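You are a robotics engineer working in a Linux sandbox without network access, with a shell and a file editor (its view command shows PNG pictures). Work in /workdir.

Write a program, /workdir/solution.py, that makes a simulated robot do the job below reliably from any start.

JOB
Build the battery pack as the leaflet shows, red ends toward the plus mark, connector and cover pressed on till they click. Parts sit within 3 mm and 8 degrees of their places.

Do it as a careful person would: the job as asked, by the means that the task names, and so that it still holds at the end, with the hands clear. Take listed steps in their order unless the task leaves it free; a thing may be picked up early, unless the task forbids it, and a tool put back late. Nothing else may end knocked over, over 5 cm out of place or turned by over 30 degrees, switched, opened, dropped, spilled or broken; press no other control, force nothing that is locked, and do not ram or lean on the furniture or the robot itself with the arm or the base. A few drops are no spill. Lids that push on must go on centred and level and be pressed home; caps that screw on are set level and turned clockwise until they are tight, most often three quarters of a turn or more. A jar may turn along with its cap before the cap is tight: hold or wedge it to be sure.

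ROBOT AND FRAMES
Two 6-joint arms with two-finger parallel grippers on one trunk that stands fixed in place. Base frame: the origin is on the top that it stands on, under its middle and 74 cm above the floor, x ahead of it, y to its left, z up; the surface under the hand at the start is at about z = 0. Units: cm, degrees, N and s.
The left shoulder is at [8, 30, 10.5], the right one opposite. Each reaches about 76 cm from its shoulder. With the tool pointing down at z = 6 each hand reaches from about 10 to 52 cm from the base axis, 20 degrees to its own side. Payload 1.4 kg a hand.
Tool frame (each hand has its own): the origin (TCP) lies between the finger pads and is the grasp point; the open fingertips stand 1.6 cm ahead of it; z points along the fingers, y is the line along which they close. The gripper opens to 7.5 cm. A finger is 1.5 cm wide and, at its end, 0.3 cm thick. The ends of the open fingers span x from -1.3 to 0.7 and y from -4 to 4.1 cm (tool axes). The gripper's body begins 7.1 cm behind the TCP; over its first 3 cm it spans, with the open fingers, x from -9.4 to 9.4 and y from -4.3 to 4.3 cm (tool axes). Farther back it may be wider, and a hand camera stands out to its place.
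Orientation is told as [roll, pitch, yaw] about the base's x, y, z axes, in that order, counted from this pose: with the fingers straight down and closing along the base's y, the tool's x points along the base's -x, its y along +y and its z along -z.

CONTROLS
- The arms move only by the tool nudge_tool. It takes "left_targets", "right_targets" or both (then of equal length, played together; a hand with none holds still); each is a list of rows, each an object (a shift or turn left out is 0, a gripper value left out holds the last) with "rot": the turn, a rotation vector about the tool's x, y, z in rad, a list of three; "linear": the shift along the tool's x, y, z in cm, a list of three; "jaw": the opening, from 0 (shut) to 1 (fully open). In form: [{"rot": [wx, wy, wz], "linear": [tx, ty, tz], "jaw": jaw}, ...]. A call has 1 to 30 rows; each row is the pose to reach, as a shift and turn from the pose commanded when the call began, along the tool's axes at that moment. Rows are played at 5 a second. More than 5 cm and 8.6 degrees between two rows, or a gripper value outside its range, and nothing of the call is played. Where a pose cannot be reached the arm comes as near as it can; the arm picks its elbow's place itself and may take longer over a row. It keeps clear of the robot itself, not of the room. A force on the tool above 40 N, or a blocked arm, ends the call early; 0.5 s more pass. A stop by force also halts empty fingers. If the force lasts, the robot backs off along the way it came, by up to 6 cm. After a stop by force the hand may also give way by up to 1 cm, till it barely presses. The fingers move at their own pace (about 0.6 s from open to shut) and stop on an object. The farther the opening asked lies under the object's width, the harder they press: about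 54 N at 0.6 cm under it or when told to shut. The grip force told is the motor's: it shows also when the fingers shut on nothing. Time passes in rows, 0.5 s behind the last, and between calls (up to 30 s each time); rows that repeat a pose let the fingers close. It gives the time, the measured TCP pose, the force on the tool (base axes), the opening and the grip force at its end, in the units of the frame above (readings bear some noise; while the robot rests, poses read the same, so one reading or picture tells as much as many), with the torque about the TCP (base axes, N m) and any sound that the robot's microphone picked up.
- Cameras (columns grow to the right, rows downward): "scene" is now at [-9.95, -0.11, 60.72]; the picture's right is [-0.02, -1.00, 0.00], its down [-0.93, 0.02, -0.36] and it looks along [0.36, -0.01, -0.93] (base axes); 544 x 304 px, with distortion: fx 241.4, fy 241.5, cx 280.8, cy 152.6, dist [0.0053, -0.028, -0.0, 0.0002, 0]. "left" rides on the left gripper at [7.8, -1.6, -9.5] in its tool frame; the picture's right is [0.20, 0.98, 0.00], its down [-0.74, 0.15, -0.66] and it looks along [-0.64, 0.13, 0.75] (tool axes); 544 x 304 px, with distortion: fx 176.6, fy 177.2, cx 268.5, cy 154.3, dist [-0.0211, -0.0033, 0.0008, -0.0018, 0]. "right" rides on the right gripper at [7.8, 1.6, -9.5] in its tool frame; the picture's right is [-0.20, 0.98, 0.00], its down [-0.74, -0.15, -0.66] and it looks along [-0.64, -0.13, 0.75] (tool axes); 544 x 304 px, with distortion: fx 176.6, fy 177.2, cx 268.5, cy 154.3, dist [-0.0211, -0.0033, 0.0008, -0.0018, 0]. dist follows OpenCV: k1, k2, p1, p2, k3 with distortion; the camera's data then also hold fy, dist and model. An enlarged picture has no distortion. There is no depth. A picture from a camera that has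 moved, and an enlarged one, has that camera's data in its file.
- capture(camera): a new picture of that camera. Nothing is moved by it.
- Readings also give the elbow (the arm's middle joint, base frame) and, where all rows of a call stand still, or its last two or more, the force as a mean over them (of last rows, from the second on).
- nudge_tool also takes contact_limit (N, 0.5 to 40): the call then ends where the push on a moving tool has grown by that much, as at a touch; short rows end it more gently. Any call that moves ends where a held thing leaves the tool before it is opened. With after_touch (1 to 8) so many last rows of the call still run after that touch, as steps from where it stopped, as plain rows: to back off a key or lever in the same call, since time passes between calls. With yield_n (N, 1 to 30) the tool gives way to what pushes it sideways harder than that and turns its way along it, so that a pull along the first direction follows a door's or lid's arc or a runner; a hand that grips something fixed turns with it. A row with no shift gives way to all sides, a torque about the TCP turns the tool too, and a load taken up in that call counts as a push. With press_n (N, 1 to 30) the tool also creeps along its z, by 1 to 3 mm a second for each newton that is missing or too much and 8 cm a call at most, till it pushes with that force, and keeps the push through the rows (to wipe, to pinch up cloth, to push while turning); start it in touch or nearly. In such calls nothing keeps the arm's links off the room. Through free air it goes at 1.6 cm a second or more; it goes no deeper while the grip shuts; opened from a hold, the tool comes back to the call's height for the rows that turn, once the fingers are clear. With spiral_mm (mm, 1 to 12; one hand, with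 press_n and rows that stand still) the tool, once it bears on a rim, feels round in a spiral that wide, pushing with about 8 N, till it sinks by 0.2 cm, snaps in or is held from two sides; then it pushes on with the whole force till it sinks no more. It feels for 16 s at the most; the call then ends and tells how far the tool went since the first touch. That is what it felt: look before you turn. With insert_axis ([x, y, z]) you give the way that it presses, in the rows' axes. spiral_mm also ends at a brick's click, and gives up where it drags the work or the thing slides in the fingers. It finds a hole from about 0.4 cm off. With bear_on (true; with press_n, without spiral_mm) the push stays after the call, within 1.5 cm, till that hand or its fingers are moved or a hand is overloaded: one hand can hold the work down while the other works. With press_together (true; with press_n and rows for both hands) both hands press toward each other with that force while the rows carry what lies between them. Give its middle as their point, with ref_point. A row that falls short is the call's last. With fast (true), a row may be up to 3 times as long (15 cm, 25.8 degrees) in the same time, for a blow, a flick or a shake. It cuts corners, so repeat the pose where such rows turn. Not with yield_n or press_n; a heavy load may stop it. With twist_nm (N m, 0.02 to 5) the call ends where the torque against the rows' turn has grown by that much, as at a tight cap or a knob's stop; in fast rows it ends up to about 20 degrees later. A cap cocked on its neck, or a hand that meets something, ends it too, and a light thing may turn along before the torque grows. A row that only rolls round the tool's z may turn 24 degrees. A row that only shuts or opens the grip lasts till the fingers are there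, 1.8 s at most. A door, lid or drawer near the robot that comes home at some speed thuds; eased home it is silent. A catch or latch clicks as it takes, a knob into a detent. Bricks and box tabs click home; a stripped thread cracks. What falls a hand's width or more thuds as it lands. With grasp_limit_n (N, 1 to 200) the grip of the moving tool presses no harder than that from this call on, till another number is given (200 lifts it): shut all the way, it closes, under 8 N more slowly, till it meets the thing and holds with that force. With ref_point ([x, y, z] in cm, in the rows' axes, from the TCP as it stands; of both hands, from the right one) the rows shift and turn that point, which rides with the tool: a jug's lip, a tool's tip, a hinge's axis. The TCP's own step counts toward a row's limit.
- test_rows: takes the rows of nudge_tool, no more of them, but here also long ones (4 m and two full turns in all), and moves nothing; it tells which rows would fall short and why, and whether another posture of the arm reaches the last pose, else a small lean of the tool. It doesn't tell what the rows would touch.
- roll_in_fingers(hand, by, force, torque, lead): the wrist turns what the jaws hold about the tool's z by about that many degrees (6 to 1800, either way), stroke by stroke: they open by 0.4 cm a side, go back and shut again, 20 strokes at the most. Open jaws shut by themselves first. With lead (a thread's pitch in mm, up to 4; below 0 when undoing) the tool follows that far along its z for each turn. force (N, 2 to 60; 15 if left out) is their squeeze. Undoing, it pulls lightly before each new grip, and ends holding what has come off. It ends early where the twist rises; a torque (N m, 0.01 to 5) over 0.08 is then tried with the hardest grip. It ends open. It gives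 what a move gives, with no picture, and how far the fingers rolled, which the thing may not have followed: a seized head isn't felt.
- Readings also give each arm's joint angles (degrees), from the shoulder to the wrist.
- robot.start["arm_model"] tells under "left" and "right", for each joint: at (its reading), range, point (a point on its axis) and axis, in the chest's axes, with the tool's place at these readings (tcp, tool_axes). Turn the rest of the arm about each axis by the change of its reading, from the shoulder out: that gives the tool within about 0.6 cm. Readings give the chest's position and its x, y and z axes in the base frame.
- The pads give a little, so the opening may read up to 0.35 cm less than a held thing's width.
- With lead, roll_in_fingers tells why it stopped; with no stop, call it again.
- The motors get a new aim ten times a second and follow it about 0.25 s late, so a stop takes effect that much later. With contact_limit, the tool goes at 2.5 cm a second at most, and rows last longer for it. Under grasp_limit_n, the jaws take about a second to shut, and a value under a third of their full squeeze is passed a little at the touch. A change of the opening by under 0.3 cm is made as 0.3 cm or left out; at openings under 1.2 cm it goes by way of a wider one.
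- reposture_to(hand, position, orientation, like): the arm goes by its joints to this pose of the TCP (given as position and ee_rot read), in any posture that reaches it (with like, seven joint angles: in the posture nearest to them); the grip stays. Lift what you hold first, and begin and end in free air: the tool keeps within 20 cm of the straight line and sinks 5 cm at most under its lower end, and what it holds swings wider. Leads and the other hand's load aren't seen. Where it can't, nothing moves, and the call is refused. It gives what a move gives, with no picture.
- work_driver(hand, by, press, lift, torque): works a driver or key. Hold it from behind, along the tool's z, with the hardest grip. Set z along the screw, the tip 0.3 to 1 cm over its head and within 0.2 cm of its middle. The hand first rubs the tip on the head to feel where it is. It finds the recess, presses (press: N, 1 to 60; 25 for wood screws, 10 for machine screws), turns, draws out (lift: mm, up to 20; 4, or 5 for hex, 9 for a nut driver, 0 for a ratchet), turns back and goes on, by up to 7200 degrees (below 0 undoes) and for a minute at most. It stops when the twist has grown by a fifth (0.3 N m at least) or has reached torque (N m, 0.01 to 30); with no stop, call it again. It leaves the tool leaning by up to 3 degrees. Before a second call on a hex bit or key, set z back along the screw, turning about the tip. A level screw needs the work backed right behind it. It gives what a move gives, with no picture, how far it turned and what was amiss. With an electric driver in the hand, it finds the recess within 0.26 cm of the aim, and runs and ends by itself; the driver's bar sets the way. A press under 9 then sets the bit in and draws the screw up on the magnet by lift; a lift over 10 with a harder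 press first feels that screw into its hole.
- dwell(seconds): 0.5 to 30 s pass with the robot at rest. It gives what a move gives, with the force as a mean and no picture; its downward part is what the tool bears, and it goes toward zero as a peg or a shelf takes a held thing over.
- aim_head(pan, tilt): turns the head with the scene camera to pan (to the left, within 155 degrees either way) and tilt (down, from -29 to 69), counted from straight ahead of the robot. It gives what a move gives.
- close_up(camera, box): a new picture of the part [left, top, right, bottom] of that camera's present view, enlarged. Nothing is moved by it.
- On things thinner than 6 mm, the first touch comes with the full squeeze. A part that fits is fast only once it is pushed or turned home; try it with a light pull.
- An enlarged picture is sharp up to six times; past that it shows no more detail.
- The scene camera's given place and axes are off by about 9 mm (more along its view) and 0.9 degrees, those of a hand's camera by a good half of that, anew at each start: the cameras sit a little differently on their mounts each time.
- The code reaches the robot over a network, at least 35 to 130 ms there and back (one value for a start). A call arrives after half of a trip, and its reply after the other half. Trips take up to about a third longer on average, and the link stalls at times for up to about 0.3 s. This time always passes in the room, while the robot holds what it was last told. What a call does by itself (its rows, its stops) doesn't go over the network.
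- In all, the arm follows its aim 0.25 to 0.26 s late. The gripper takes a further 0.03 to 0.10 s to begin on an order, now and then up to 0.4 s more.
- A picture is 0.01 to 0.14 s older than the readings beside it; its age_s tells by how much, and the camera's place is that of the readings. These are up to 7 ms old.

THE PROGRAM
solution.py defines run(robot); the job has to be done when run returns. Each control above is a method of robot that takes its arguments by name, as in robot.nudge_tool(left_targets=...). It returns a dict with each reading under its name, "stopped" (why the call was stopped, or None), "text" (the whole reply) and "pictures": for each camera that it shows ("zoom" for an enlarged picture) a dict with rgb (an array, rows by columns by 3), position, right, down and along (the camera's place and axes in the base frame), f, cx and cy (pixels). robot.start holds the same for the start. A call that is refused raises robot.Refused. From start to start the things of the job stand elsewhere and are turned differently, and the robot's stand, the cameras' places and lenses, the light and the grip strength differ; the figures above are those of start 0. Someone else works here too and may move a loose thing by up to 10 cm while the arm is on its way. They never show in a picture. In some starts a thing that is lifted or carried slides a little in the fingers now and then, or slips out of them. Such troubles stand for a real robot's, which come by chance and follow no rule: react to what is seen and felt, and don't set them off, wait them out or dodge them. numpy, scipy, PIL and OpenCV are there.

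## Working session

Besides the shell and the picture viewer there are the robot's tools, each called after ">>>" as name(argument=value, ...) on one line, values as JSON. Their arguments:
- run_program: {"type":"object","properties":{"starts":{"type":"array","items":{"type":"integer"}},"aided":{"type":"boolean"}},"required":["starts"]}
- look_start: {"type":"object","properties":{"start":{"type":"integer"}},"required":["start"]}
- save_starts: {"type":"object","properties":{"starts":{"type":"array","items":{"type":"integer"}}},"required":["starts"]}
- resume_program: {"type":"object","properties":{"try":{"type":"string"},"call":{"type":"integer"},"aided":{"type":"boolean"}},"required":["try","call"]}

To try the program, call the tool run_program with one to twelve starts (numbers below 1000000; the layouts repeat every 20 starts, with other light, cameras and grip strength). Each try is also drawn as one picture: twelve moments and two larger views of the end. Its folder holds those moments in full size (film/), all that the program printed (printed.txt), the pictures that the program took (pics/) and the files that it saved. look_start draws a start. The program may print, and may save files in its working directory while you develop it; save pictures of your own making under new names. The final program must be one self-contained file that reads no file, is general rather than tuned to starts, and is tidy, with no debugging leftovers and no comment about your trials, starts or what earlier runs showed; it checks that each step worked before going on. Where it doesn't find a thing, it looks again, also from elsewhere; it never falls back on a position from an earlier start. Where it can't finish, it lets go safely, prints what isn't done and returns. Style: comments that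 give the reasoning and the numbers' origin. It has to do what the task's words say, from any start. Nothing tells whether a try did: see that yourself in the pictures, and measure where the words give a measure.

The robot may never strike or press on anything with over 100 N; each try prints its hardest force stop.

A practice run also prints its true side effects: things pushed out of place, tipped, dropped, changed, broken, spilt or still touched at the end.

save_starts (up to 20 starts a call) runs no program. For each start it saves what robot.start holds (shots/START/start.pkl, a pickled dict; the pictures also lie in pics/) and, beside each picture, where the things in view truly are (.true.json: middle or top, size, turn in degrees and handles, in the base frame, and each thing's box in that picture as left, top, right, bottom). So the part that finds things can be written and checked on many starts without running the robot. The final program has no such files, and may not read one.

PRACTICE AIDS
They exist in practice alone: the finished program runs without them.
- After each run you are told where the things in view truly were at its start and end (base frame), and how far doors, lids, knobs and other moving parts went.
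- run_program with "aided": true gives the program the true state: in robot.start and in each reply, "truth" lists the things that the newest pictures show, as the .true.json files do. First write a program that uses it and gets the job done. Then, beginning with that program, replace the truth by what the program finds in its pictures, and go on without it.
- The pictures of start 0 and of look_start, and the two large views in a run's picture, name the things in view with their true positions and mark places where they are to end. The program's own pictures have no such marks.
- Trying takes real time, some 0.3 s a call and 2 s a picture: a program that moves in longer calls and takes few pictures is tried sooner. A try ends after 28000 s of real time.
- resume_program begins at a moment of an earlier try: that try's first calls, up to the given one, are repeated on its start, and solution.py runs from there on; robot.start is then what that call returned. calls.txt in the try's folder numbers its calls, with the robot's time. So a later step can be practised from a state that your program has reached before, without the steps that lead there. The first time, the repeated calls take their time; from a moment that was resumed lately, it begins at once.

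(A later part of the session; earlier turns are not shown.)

```bash
cd /workdir && ls runs | tail -15 && grep "left \[" runs/060_start6180/notes.txt | head -30; grep -B3 TROUBLE runs/060_start6180/notes.txt | cut -c1-260
```

```text
059_start6040
059_start6059
059_start6060
060_start6028
060_start6031
060_start6033
060_start6040
060_start6079
060_start6080
060_start6099
060_start6100
060_start6120
060_start6140
060_start6160
060_start6180
[86] left [-0.01  0.24  0.44  0.03 -0.38  0.3 ] 0 0
[98] left [ 0.21  0.06  0.41 -0.44 -0.61  0.45] 0 0
[106] left [ 0.16  0.09  0.46 -0.36 -0.85  0.16] -0.14 0
[116] left [ 0.1  -0.17  0.44 -0.48 -0.44  0.11] 0.14 0
[128] left [ 0.37  0.08  0.4  -0.22 -0.54  0.39] 0 0.16
[140] left [-0.   -0.03  0.43 -0.34 -0.86  0.09] 0 -0.16
[152] left [ 0.19  0.32  0.39 -0.16 -0.61  0.28] -0.28 0
[166] left [ 0.13 -0.35  0.42 -0.29 -0.69 -0.2 ] 0.28 0
[172] left [ 0.27  0.21  0.35  0.04 -0.58  0.1 ] -0.14 0.16
[186] left [ 0.04  0.04  0.38 -0.01 -0.68  0.54] 0.14 -0.16
[194] left [ 0.12  0.21  0.45 -0.35 -0.73  0.2 ] -0.14 -0.16
[203] left [ 0.33 -0.15  0.41 -0.47 -0.52  0.2 ] 0.14 0.16
[261] left [ 0.17  0.14  0.97  0.12 -1.14 -0.21] 0 0
[270] left [-0.03 -0.03  1.06 -0.86 -0.42  0.17] 0 0
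[278] left [-0.09  0.17  0.99  0.13 -0.56 -0.24] -0.14 0
[287] left [-0.13 -0.22  0.97 -0.1  -0.53 -0.1 ] 0.14 0
[299] left [ 0.31  0.01  1.06 -0.78 -0.92  0.07] 0 0.16
[313] left [-0.09  0.14  0.99 -0.04 -0.94  0.52] 0 -0.16
[320] left [-0.09  0.28  0.92 -0.46 -0.46 -0.34] -0.28 0
[330] left [-0.08 -0.25  0.93  0.42 -1.2   0.05] 0.28 0
[338] left [ 0.28  0.21  1.   -0.62 -0.8   0.06] -0.14 0.16
[347] left [-0.09 -0.21  0.9  -0.1  -1.2   0.04] 0.14 -0.16
[359] left [-0.25  0.25  1.1  -0.58 -1.34 -0.01] -0.14 -0.16
[374] left [ 0.2   0.01  1.04 -0.07 -0.98  0.2 ] 0.14 0.16
[423] left [-0.05  0.16  0.05  0.44 -0.03 -0.21] 0 0
[447] left [ 0.02 -0.    0.14 -0.03 -0.85  0.12] 0 0
[479] left [-0.03 -0.    0.05  0.79 -0.61  0.28] 0 0
[505] left [ 0.34  0.39  1.1   1.37 -2.04 -0.11] 0 0
[517] left [ 0.23 -0.05  0.75  0.48 -1.35 -0.36] 0 0
[525] left [ 0.24 -0.    0.72  0.54 -1.31 -0.22] -0.14 0
[196]    load q0.37 [ 0.26 -0.   -0.   -0.01 -0.    0.02] 
[196]    miss [0.17 0.15 0.33]
[203] left [ 0.33 -0.15  0.41 -0.47 -0.52  0.2 ] 0.14 0.16
[204] TROUBLE the board doesn't go into its seat
--
[364]    load q0.49 [ 0.   -0.   -0.   -0.   -0.    0.01] 
[364]    miss [0.19 0.08 0.05]
[374] left [ 0.2   0.01  1.04 -0.07 -0.98  0.2 ] 0.14 0.16
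[375] TROUBLE the board doesn't go into its seat
```

```bash
cd /workdir && wc -l dev/src/* && cat mk.sh && grep -B3 TROUBLE runs/060_start6160/notes.txt | cut -c1-260
```

```text
    86 dev/src/00_head.py
   259 dev/src/10_shapes.py
   237 dev/src/20_vision.py
   187 dev/src/25_search.py
   303 dev/src/30_arm.py
   976 dev/src/40_job.py
  2048 total
#!/bin/bash
cd /workdir; if [ "$1" = final ]; then cat dev/src/*.py | sed '/^ *note(/d' > solution.py; else cat dev/src/*.py dev/hooks.py $@ > solution.py; fi; python3 -m py_compile solution.py
cd /tmp; OMP_NUM_THREADS=1 python3 - <<'E'
import pickle,runpy
g=runpy.run_path('/workdir/solution.py')
if 'note' in g: g['note']('x'); g['print']('ok') if 'print' in g else 0
import builtins,dis,types
def names(c):
    for i in dis.get_instructions(c):
        if i.opname=='LOAD_GLOBAL': yield i.argval
    for k in c.co_consts:
        if isinstance(k,types.CodeType): yield from names(k)
bad={n for n in names(compile(open('/workdir/solution.py').read(),'s','exec')) if n not in g and not hasattr(builtins,n)}
if bad: print('UNDEFINED',bad)
E
[57] plan right board [-27.63 -16.2    0.9 ] grasp [ 1.88 -0.    1.8 ] [ 0.14 -0.   -0.99] seat [2.4 0.  2.1]
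[57] pick right board t=119
[58]    ! nudge_tool stopped in row 18 (right hand): the arm was blocked (arm near the robot's body); the commanded pose is now the measured one
[59] TROUBLE the arm was stopped on its way
--
[420]    identify cell [(0.28, 0.5, 19.4)]
[420]    sighted [0.35, 0.35] [ 0.55 -0.59 -0.   -0.    0.    2.9 ]
[425]    identify cell [(0.33, 0.8, 19.1), (0.02, -1.6, 19.2)]
[425] TROUBLE the cell isn't where it was
```

```bash
cd /workdir && sed -n 1,520p dev/src/40_job.py
```

```text
# ------------------------------------------------------------------------------- parts

SAFE = 4.6          # what travels stays this high; the pack reaches to 3.3
AMPLE = 2.2         # opened so much wider than a part, the fingers clear the lugs that hold it
TROUBLES = 20       # so many, and the job is given up
# Where a part is tried, along and across its seat; the lead-ins catch 0.12 to each side.
TAPS = [(0, 0), (0, 0), (-.14, 0), (.14, 0), (0, .16), (0, -.16), (-.28, 0), (.28, 0),
        (-.14, .16), (.14, -.16), (-.14, -.16), (.14, .16)]
# A small sinking circle helps a part down the lead-ins; the soft arm follows only part of it.
WIGGLE = [(.4 * np.cos(a) * (i < 8), .4 * np.sin(a) * (i < 8), -.06 * i)
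          for i, a in enumerate(np.arange(9) * np.pi / 4)]
HALF_TURN, TOPPLE, BACK = turn(180 * Z), turn(90 * X), frame(-7 * Z)


class Kind:
    """A sort of part: how to know it, hold it and set it in.

    depth: how far the fingertips reach down its sides. slides: places for them along it,
    toward the camera, the best first. entry: the height that its foot has to clear.
    proud: felt to stay higher than this over its seat, it has caught on a wall.
    room: how much wider than the part the fingers may open at the seat. catch: how high
    its catch, if it has one, holds it over its seat till it is pressed.
    """

    def __init__(self, name, shape, key, depth, slides, entry, proud, room=.8, catch=0, keyed=False):
        self.name, self.shape, self.key, self.entry, self.proud = name, shape, key, entry, proud
        self.release, self.catch = shape.size[1] + room, catch
        self.turns = np.array([HERE] if keyed else [HERE, HALF_TURN])
        self.width, self.halo = shape.size[1], Shape([centred(shape.size + .4, WHITE)])
        holds = [(yaw, slide, .5 * rank) for yaw in (0, 180) for rank, slide in enumerate(slides)]
        if shape.size[0] < 5:       # a short part can be shifted about by its ends, too
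            holds += [(90, 0, 1), (-90, 0, 1)]
        grasps, costs = [], []
        for (yaw, slide, cost), lean in itertools.product(holds, (0, 8, -8, 16, -16, 25, -25, 34, -34)):
            # Leaning about the closing line gains reach; the tip's lower corner keeps its depth.
            height = shape.high[2] - depth + np.ptp(TIP_X) / 2 * abs(np.sin(np.radians(lean)))
            grasps.append(turn(yaw * Z) @ frame((slide, 0, height), np.diag([1, -1, -1]))
                          @ turn(lean * Y) @ frame(-TIP_MIDDLE))
            costs.append(cost + (lean / 14) ** 2)
        self.grasps, self.costs = np.array(grasps), np.array(costs)
        self.endwise = np.abs(self.grasps[:, 0, 1]) > .5
        self.upright, self.forms = self, [self]
        if shape.size[2] > 2 * self.width:
            # A thin part topples when it falls. Flat, it is a kind of its own, and is held by
            # an end to leave room for the other hand.
            end = shape.size[0] / 2 - .6
            flat = Kind(name, shape.posed(TOPPLE), key, self.width - .05, (end, -end), entry, proud)
            flat.upright = self
            self.forms.append(flat)

    def span(self, grasp):
        """The part's size between the fingers."""
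        return np.abs(grasp[:3, 1]) @ self.shape.size

    def opening(self, grasp, wider=AMPLE):
        return min(self.span(grasp) + wider, WIDE)

    def raised(self, poses, height=SAFE):
        """The poses with the part's foot at a height."""
        foot = carry(poses, self.shape.box)[..., 2].min(-1)
        return shifted(poses, np.maximum(height - foot, 0)[..., None] * Z)


class Part:
    def __init__(self, kind, pose):
        self.kind, self.pose = kind, pose
        self.home = pose            # where it last stood free


BOARD = Kind("board", board_shape(), GREEN, .72, (0, 2.4, -2.4, 4.5, -4.5), RIM, .35)
PLATES = {name: Kind(f"{name} plate", plate_shape(colour), colour, .72, (0, .6, -.6), RIM, .35)
          for name, colour in (("blue", BLUE), ("white", WHITE), ("red", RED))}
CELL = Kind("cell", cell_shape(), TEAL, 1.22, (0, .8, -.8), FLOOR + 1.8, .85, room=.35, keyed=True)
CONNECTOR = Kind("connector", connector_shape(), YELLOW, .7, (0, .5, -.5), SOCKET_RIM, .3, catch=.15)
COVER = Kind("cover", cover_shape(), RED, .85, (1, 2.5, 4, 6), FLOOR + 1.8, .6, catch=.15, keyed=True)

# The leaflet's steps, each with its parts and their seats. The plus mark is at -y.
TO_PLUS = turn(-90 * Z)
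STEPS = [
    [Part(BOARD, frame((BOARD_X, 0, FLOOR + .9)) @ TO_PLUS)],
    [Part(PLATES[name], frame((-.365, PLATE_PITCH * place, FLOOR + .9)))
     for name, place in (("blue", 1.5), ("white", .5), ("white", -.5), ("red", -1.5))],
    [Part(CELL, frame((RIB_X + CHANNEL_PITCH * x, PLATE_PITCH * y, FLOOR + .9)) @ TO_PLUS)
     for x in (.5, -.5) for y in (1, 0, -1)],
    [Part(CONNECTOR, frame((0, SOCKET_Y, FLOOR + .8)))],
    [Part(COVER, frame((0, 0, RIM + .6)) @ TO_PLUS)],
]


def things(parts):
    return [(part.kind.shape, part.pose) for part in parts]


def clearance(group, points, far=3.):
    """The least room between a set of points (or each of several sets) and a group of things."""
    return np.min([shape.clearance(pose, points, far).min(-1) for shape, pose in group], 0)


def surest(fits):
    return max(fits, key=lambda fit: fit.quality)


def around(shape, pose, margin):
    return carry(pose, shape.box + margin * np.sign(shape.box))


# --------------------------------------------------------------------------------- job

class Job:
    def __init__(self, robot):
        self.rig = Rig(robot)
        self.open = [seat for step in STEPS for seat in step]
        self.loose, self.built = [], []
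        self.unchecked = None       # seat, arm and hand pose of a part just set in
        self.pads, self.leaflets = [], []
        self.clearings = None       # the bare table round each point of TABLE_GRID
        self.busy = None
        self.head_mount = None      # from the head camera's read pose to its true one
        self.failures = []          # arms and hand poses that have gone wrong
        self.stray = None           # a part that may lie anyhow near its pose
        self.phantoms = []          # parts that a close look didn't find where they seemed to be

    def others(self, *but):
        """Everything on the table that is known."""
        return [(JIG, HERE), *self.pads, *things(p for p in self.loose + self.built if p not in but)]

    @property
    def tall(self):
        return [*self.leaflets, (ROBOT, self.rig.base)]

    # -- looking

    def find_jig(self, view):
        """Fixes the frame on the jig, and learns the head camera's mount from it."""
        search, told = Search(view, [TABLE_TOP]), view.pose
        search.hide([arm.limbs for arm in self.rig.arms])
        found = search.find(JIG, JIG_BLUE, lambda p: norm(p, axis=1) < 75)
        if not found or found[0][1] < .6:
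            raise Trouble("the jig isn't to be seen")
        fit = Fit(JIG, found[0][0], [view], [], (.7, .7, 1, .03, .03, 1.5), reaches=(14, 6, 2.5))
        # The camera's own place is the less sure one: the jig stands on the table.
        sight = fit.pose[:3, 3] - view.eye
        self.rig.base = inv(shifted(fit.pose, -sight * fit.pose[2, 3] / sight[2]))
        view.pose = inv(fit.pose) @ told
        self.head_mount = inv(self.rig.base @ told) @ view.pose
        self.pads, self.leaflets = list(search.pads()), list(search.leaflets())

    def survey(self):
        """Looks over the table with the head's camera."""
        self.park()
        self.rig.call("aim_head", pan=0, tilt=60)
        view = self.rig.look("scene", zoom=2.85)
        if self.head_mount is None:
            self.find_jig(view)
        else:
            view.pose = view.pose @ self.head_mount
        self.loose = []
        self.clearings = self.collect(view, [arm.limbs for arm in self.rig.arms]).clearings(TABLE_GRID)

    def fit_loose(self, kind, guess, view, others, doubt=1):
        """Fits a part that rests on its foot; the long cover may lie aslant on a mat's edge."""
        spread = (.3, .3, .3, .03, 1.5, 2) if kind is COVER else (.2, .2, .003, .03, .2, 3)
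        reach = max(doubt * view.f / norm(guess[:3, 3] - view.eye) / 2, 5)
        return Fit(kind.shape, guess, [view], others, np.multiply(spread, (doubt, doubt, 1, 1, 1, 1)),
                   guess, (reach, max(reach / 3, 4), 2.5))

    def identify(self, search, kind, region, others):
        """Fits of a kind in a view, the surest first. Their merit is the share of colour
        times the share of edges that fit."""
        found = []
        # Shade can hide a white plate's end, so plates are also tried farther along.
        slides = (0, 1, -1, 2, -2) if kind.key == WHITE else (0,)
        for pose, share in search.find(kind.shape, kind.key, region)[:9]:
            fit = surest(self.fit_loose(kind, guess, search.view, others)
                         for guess in pose @ frame(np.outer(slides, X)))
            found.append((share * fit.quality, fit))
        note("   identify", kind.name, [(round(float(m), 2), *p.pose[:2, 3].round(1).tolist()) for m, p in found])
        return sorted(found, key=lambda f: -f[0])

    def collect(self, view, hidden):
        """Adds the parts that are still wanted and that a view shows."""
        search = Search(view, [TABLE_TOP, *self.pads])
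        search.hide([*hidden, (JIG, HERE), *self.tall, *things(self.built)])
        # Large parts first: their red and white is then not taken for a plate's.
        for kind in (COVER, CELL, BOARD, CONNECTOR, *PLATES.values()):
            search.hide([(p.kind.halo, p.pose) for p in self.loose])
            count = sum(seat.kind is kind for seat in self.open) - len(self.known(kind))
            if count > 0:
                found = self.identify(search, kind, self.near_work, self.others())
                self.loose += [Part(kind, fit.pose) for merit, fit in found
                               if self.credible(kind, fit.pose, merit)][:count]
        return search

    def credible(self, kind, pose, merit):
        """Even in shade a part shows half its colour and half its edges. More is asked where
        a close look has found nothing before, and nothing can stand inside the jig."""
        doubts = sum(p.kind is kind and norm(between(p.pose, pose)[:3]) < 3 for p in self.phantoms)
        outside = JIG.clearance(HERE, carry(pose, kind.shape.box)).min() > -.3
        return outside and merit > .24 + .1 * doubts

    def look_round(self, arm):
        self.collect(arm.look(zoom=1.9), [arm.fingers, self.rig.partner(arm).limbs])

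    def known(self, kind):
        return [part for part in self.loose if part.kind is kind]

    def taken(self, kind, pose, but=None):
        """Whether another part of the kind is known to be at a pose."""
        return any(part.kind is kind and norm(between(part.pose, pose)[:3]) < 1.3
                   for part in self.loose + self.built if part is not but)

    def comb(self, kind):
        """Looks for a part with the hands' cameras, from all round each arm's foot."""
        for arm, swing in itertools.product(self.rig.arms, (130, 90, 50, 10, -30)):
            self.park(but=arm)
            self.swing(arm, np.r_[swing, DRAWN_IN[1], 0])
            self.look_round(arm)
            if self.known(kind):
                return
        missed = [part for part in self.phantoms if part.kind is kind]
        raise Trouble(f"no {kind.name} is to be seen", *missed[-1:])

    def near_work(self, points):
        """Where parts may lie: round the jig, but not on a leaflet, which pictures them too."""
        free = clearance(self.tall, points[:, None] + 5 * Z) > 0
        return free & (norm(points, axis=1) < 46) & (carry(inv(self.rig.base), points)[:, 0] > -8)

    def calibrate(self, arm):
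        """Finds where the hand's camera sits, from the fingers in its picture."""
        for gap, spread, reaches in ((7., (.4, .4, .3, .5, .5, .5), (40, 16, 6, 3)),
                                     (1.5, (.1, .1, .05, .1, .1, .1), (8, 3))):
            arm.set_gap(gap)
            shape, hand = arm.fingers
            view = arm.look(carry(hand, np.array(list(itertools.product(
                (-3, 1.5), (-gap / 2 - 2, gap / 2 + 2), (-3, 2.5))))), 2.3)
            fit = Fit(shape, hand, [view], self.others(), spread, frame(hand[:3, 3]), reaches)
            # Where the camera sits unusually far off, one fit gets only part of the way.
            again = Fit(shape, fit.pose, [view], self.others(), spread, reaches=reaches)
            fit = again if again.quality > fit.quality + .2 else fit
            if fit.quality < .3:
                raise Trouble("the fingers aren't to be made out")
            arm.mount = inv(fit.pose) @ view.pose

    def anchor(self, arm, view):
        """Corrects a hand camera's view by the jig in it; gives the hand's true pose."""
        shape, sway, others = JIG, np.repeat((.3, 1), 3), self.others()[1:]
        if self.open[0].kind is COVER:
            # The cover's edges look like the case's, and the strip left to see tells little.
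            shape, sway, others = BED, .4 * sway, [(CASE, HERE), *others]

        def fitted(doubt, reaches):
            hand = view.pose @ inv(arm.mount)
            held = [(arm.load.kind.shape, hand @ arm.grip)] if arm.load else []
            return Fit(shape, HERE, [view], [(arm.fingers[0], hand), *held, *others],
                       doubt * sway, frame(hand[:3, 3]), reaches)

        fit = fitted(1, (16, 6, 3))
        if fit.quality < .55:       # the case's many parallel edges can be taken for each other
            fit = surest([fit, fitted(2, (32, 12, 6, 3))])
        view.pose = inv(fit.pose) @ view.pose
        fit = fitted(.2, (2.5,))
        view.pose = inv(fit.pose) @ view.pose
        if fit.quality < .25:
            raise Trouble("the jig isn't to be made out")
        return view.pose @ inv(arm.mount)

    def sight_jig(self, arm, view):
        arm.learn(self.anchor(arm, view))

    def touch_jig(self, arm):
        """Pictures tell the fingers' distance from the camera to 3 mm only. A look while
        they stand on the case's floor tells it better."""
        poses = np.array([seat.pose for seat in STEPS[2]])
        cost = self.efforts(arm, CELL, CELL.grasps, poses, []) + CELL.costs
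        place, grasp = np.unravel_index(cost.argmin(), cost.shape)
        hand = poses[place] @ CELL.grasps[grasp]
        self.travel(arm, shifted(hand, 3 * Z), 0)
        self.sight_jig(arm, self.look_at_tips(arm))
        arm.trim(shifted(hand, .8 * Z), .1)
        arm.shift(-2.4 * Z, longest=(.4, 8))
        view = self.look_at_tips(arm)
        hand = self.anchor(arm, view)
        tip = min(carry(hand, hand_points(0)[0]), key=lambda point: point[2])
        ray = tip - view.eye
        note("   touch", round(tip[2] - FLOOR, 2))
        if abs(tip[2] - FLOOR) < .6:
            arm.move_origin(ray / ray[2] * (FLOOR - tip[2]) @ hand[:3, :3])
        arm.relax()
        self.rise(arm)

    def meet_jig(self, arm):
        """An arm's first looks at the jig, from three postures, teach it its errors."""
        stands = np.array([frame((x, y, 10)) @ turn(yaw * Z) @ turn((180 + lean) * Y)
                           for x, y, yaw, lean in itertools.product(
                               (-12, -4, 0), (-9, 0, 9), range(-90, 91, 30), (0, -15, -30))])
        cameras = stands @ arm.mount
        cost = np.array([angle(c[:3, 2], -c[:3, 3]) for c in cameras]) / 10
        # The black fingers are measured at the first stand, clear of the black case and cover.
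        eyes, tips = cameras[:, None, :3, 3], carry(stands, np.array([(0, 0, TIP), (-3, 0, -2)]))
        ground = eyes + (tips - eyes) * eyes[..., 2:] / (eyes - tips)[..., 2:]
        dark = [(JIG, HERE), *things(p for p in self.loose if p.kind is COVER)]
        shaded = clearance(dark, ground) < 4
        for first in (True, False, False):
            _, joints, room = arm.solve(stands)
            best = np.argmin(cost + 100 * (room < 6) + 20 * first * shaded)
            self.travel(arm, stands[best])
            if first:
                self.calibrate(arm)
                view = arm.look()
                found = Search(view, [TABLE_TOP]).find(JIG, JIG_BLUE, lambda p: norm(p, axis=1) < 20)
                if not found:
                    raise Trouble("the hand's camera doesn't see the jig")
                view = arm.rig.look(arm.side, inv(found[0][0]) @ view.pose, around(JIG, HERE, 1), 1.8)
                view.pose = inv(Fit(JIG, HERE, [view], [], (.4, .4, .6, 3, 3, 2),
                                    reaches=(24, 10, 4)).pose) @ view.pose
            else:
                view = arm.look(around(JIG, HERE, 0), 1.8)
            self.sight_jig(arm, view)
            cost += 6 * np.exp(-(norm(joints - joints[best], axis=1) / 50) ** 2)
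        self.touch_jig(arm)
        arm.met_jig = True

    def sight_part(self, arm, part, view):
        """Finds a loose part's pose anew in a view of the hand's camera: by its colours, and
        by its edges alone, as a face in the arm's shadow loses its colour. True if it lies
        about where it was thought to; otherwise its grasp has to be planned again."""
        kind, before, others = part.kind, part.pose, [arm.fingers, *self.others(part)]
        search = Search(view, [TABLE_TOP, *self.pads])
        search.hide([arm.fingers])
        found = self.identify(search, kind, lambda p: kind.shape.clearance(before, p) < 2, others)
        fits = [fit for _, fit in found if not self.taken(kind, fit.pose, but=part)]
        fit = surest([*fits[:1], self.fit_loose(kind, before, view, others, 2.5)])
        note("   sighted", [round(float(f.quality), 2) for f in (*fits[:1], fit)], between(before, fit.pose))
        if fit.quality > .35:
            part.pose = max(fit.pose @ kind.turns, key=lambda p: p[:3, 0] @ before[:3, 0])
            return norm(between(before, part.pose) / (2.5, 2.5, 2.5, 15, 15, 15)) < 1
        count = len(self.known(kind))
        self.loose.remove(part)
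        self.phantoms.append(part)
        self.look_round(arm)
        if len(self.known(kind)) < count:
            raise Trouble(f"the {kind.name} isn't where it was")
        return False

    def sight_load(self, arm, view, first=False):
        """Finds how the held part sits in the fingers. One view tells too little of its depth
        and pitch; those are kept as they were when it was taken. Between the pads it can only
        slide along, so a later look moves it across only if that fits much better."""
        kind, pose = arm.load.kind, arm.hand @ arm.grip
        closing, up = arm.hand[:3, 1], pose[:3, 2]
        pivot = frame(carry(arm.hand, (TIP - .3) * Z), np.c_[np.cross(closing, up), closing, up])
        free, slid = (Fit(kind.shape, pose, [view], [arm.fingers, *self.others()], spread, pivot)
                      for spread in ((.15, .04, .003, .03, .03, .3), (.2, .002, .003, .02, .02, .02)))
        fit = free if first or free.quality > slid.quality + .2 else slid
        note("   load q%.2f" % fit.quality, fit.step[:6], "FREE" * (fit is free and not first))
        if fit.quality < .1:
            raise Trouble(f"the {kind.name} isn't to be made out in the fingers")
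        arm.grip = inv(arm.hand) @ fit.pose

    def still_there(self, arm, part):
        """A last look from right over a part: someone else may have moved it meanwhile."""
        view = self.look_at_tips(arm, part.kind)
        fit = self.fit_loose(part.kind, part.pose, view, [arm.fingers, *self.others(part)])
        note("   last %s q%.2f n%d" % (part.kind.name, fit.quality, fit.count), between(part.pose, fit.pose))
        return fit.quality > .25

    def look_at_tips(self, arm, kind=CELL):
        """One picture of the fingertips, a part's near half and what lies round them."""
        half = min(kind.shape.size[0] / 2, 5.5)
        return arm.look(carry(arm.hand, np.array([(half + 1, 0, 2), (-1, 0, 2)])), 2.)

    # -- planning

    def efforts(self, arm, kind, grasps, poses, obstacles, wider=AMPLE):
        """What each grasp costs at each pose; without end where it can't be had."""
        hands = (poses[:, None] @ grasps).reshape(-1, 4, 4)
        above = (kind.raised(poses)[:, None] @ grasps).reshape(-1, 4, 4)
        readings, joints, room = arm.solve(np.vstack([hands, above]))
        room = room.reshape(2, -1).min(0)
        cost = np.where(room > 3, np.maximum(10 - room, 0) / 4, np.inf)
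        # With the elbow bent by over 135 degrees the gripper comes close to its own arm;
        # by under 38, a small step of the hand is a large one of the joints.
        elbow = joints[:, 2].reshape(2, -1)
        cost += (np.maximum(elbow[0] - 135, 0) + np.maximum(38 - elbow.min(0), 0)) / 2
        for failed, hand in self.failures:
            if failed is arm:
                cost += 5 * np.exp(-np.sum((between(hands, hand) / (3, 3, 3, 25, 25, 25)) ** 2, 1))
        able = np.flatnonzero(np.isfinite(cost))
        opened = [hand_points(kind.opening(grasp, wider)) for grasp in grasps]
        fingers, body = (np.array(points)[able % len(grasps)] for points in zip(*opened))
        for at, points, keep, group in (
                (hands, fingers, .4, [*obstacles, *self.leaflets]),
                (hands, body, 1.5, [*obstacles, *self.leaflets, TABLE_TOP]),
                (readings, np.hstack([fingers, body]), 1., [(ROBOT, HERE)])):
            clear = clearance(group, carry(at[able], points), keep + 1.5)
            cost[able] += np.where(clear > keep - 1, 12 * np.maximum(keep - clear, 0), np.inf)
        # The robot halts its hand up to 2 cm short of its own body, so more room there is better.
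        cost[able] += 2 * np.maximum(2.5 - clear, 0)
        return cost.reshape(len(poses), -1)

    def clear_places(self, part):
        """Poses in which a part could stand on the bare table, the nearest to the jig first."""
        shape = part.kind.shape
        # The fingers want 2 cm round it; the table counts as clear along its middle line.
        line = np.linspace(-.5, .5, 7)[:, None] * shape.size[0] * X
        spots = TABLE_GRID[::2, ::6][self.clearings[::2, ::6] > 2 + shape.size[1] / 2]
        turns = turn(np.arange(0, 360, 45)[:, None] * Z)
        poses = (frame(spots - shape.low[2] * Z)[:, None] @ turns).reshape(-1, 4, 4)
        lines = carry(poses, line)
        cells = np.round(lines - TABLE_GRID[0, 0])[..., :2].astype(int)
        cells = np.clip(cells, 0, np.subtract(self.clearings.shape, 1))
        room = self.clearings[cells[..., 0], cells[..., 1]].min(1)
        poses = poses[np.minimum(room, clearance(self.others(part), lines, 5)) > 2 + shape.size[1] / 2]
        return poses[np.argsort(norm(poses[:, :2, 3], axis=1), kind="stable")][:240]

    def plan(self, seats):
        """The arm, the part, the grasp, the seat and the pose to go on with. Parts of a kind
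        are shared out among their seats so that as many as can go straight in. Where none
        can, the seat is None and the pose a place on the table from which the part can."""
        kind = seats[0].kind
        seats = [seat for seat in seats if seat.kind is kind]
        parts = self.known(kind)

        def costs(poses, obstacles):        # by pose, arm and grasp
            return np.stack([self.efforts(arm, kind, kind.grasps, np.array(poses), obstacles)
                             for arm in self.rig.arms], 1)

        taking = np.vstack([costs([part.pose], self.others(part)) for part in parts]) + kind.costs
        taking += [[.3 * (arm is not self.busy)] for arm in self.rig.arms]
        seating = np.array([costs(seat.pose @ kind.turns, []) for seat in seats])
        seating[..., kind.endwise] = np.inf
        direct = taking[:, None, None] + seating
        least = np.minimum(direct.min((2, 3, 4)), 1e3)
        p, s = min(zip(*linear_sum_assignment(least)), key=lambda pair: least[pair])
        if least[p, s] > 10 and len(places := self.clear_places(parts[p])):
            resting = costs(places, self.others(parts[p]))
            onward = (resting + kind.costs + seating[s].min(0)).min((1, 2), keepdims=True)
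            detour = taking[p] + resting + onward
            if detour.min() + 6 < least[p, s]:
                place, a, g = np.unravel_index(detour.argmin(), detour.shape)
                return self.rig.arms[a], parts[p], kind.grasps[g], None, places[place]
        if least[p, s] == 1e3:
            raise Trouble(f"no grasp brings the {kind.name} to its seat")
        t, a, g = np.unravel_index(direct[p, s].argmin(), direct[p, s].shape)
        return self.rig.arms[a], parts[p], kind.grasps[g], seats[s], seats[s].pose @ kind.turns[t]

    # -- moving

    @staticmethod
    def routes(start, end):
        """Ways between joint angles, the plainest first: straight or drawn in, and with the
        wrist turned on the way, afterwards or beforehand."""
        shorter = max(start, end, key=lambda joints: joints[2])[1:5]
        for wrist, (share, via) in itertools.product(
                ((start[5], end[5]), start[5], end[5]),
                ((0, shorter), (.5, DRAWN_IN[0]), (1, DRAWN_IN[0]), (1, DRAWN_IN[1]), (1, shorter))):
            stops = np.array([start, start, end, end])
            stops[1:3, 1:5] += share * (via - stops[1:3, 1:5])
            stops[1:3, 5] = wrist
            yield np.vstack([np.linspace(a, b, int(norm(b - a) / 5) + 2)[1:]
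                             for a, b in zip(stops, stops[1:]) if norm(b - a) > 0] + [end])

    def swing(self, arm, end, gap=None):
        """Takes the arm to joint angles, by the way that keeps best off what stands tall."""
        bodies = [(np.vstack(hand_points(arm.gap)), self.tall)]
        if arm.load:
            edges = np.vstack(np.linspace(*np.split(arm.load.kind.shape.box, 2), 9))
            bodies.append((carry(arm.grip, edges), [*self.leaflets, (POSTS, self.rig.base)]))
        least = np.inf
        for joints in self.routes(arm.joints, end):
            hands = arm.hands_at(joints)
            lowest = np.min([carry(hands, points)[..., 2].min(1) for points, _ in bodies], 0)
            lift = np.maximum(min(SAFE, lowest[-1]) - lowest, 0)[:, None] * Z
            clear = [clearance(group, carry(shifted(hands, lift), points)) for points, group in bodies]
            # 2.5 cm of room are enough; one close pass counts for more than many fair ones.
            risk = np.sum(np.maximum(2.5 - np.array(clear), 0) ** 4)
            if risk < .7 * least - .1:
                least, poses = risk, shifted(arm.linkage.forward(joints)[0], lift)
            if least < .1:
                break
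        if not arm.play(list(poses), gap):
            raise Trouble("the arm was stopped on its way")

    def travel(self, arm, hand, gap=None):
        self.park(but=arm)
        _, (end,), (room,) = arm.solve(hand[None])
        if room < 0:
            raise Trouble("a pose is out of reach")
        self.swing(arm, end, gap)

    def park(self, but=None):
        """One arm works at a time, while the other is parked."""
        for arm in self.rig.arms:
            if arm is not but and norm(arm.joints - PARKED) > 10:
                self.swing(arm, PARKED)
        self.busy = but

    def rise(self, arm, height=SAFE):
        """Lifts the hand and its load to the height for travelling."""
        points = carry(arm.hand @ arm.grip, arm.load.kind.shape.box) if arm.load else arm.tips
        arm.shift(max(height + .2 - points[:, 2].min(), 0) * Z, longest=(1.2, 8))
        note("   rise lag", round(norm(between(arm.read, arm.commanded)[:3]), 2)) if norm(between(arm.read, arm.commanded)[:3]) > .7 else 0
        # A free hand comes to rest within a centimetre of its command.
        if arm.load and norm(between(arm.read, arm.commanded)[:3]) > 1.6:
            arm.relax()
            part = arm.unload()
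            arm.set_gap(arm.gap + 1)
            raise Trouble(f"the {part.kind.name} is held back by something", part)

    def step_aside(self, arm, kind, hand):
        """Thin parts are looked at between the open fingers from 4 cm beside the hand's pose,
        where their faces show."""
        aside = frame(np.sign(arm.mount[1, 3]) * 4 * (kind is not COVER) * Y)
        stands = hand @ np.array([aside, inv(aside), HERE])
        # The robot keeps its hand off its body by the readings, not by where it truly is.
        (readings, _, room), points = arm.solve(stands), np.vstack(hand_points(WIDE))
        clear = [clearance(self.tall, carry(at, points)) for at in (stands, self.rig.base @ readings)]
        good = (room > 1) & (np.min(clear, 0) > 2.2)
```

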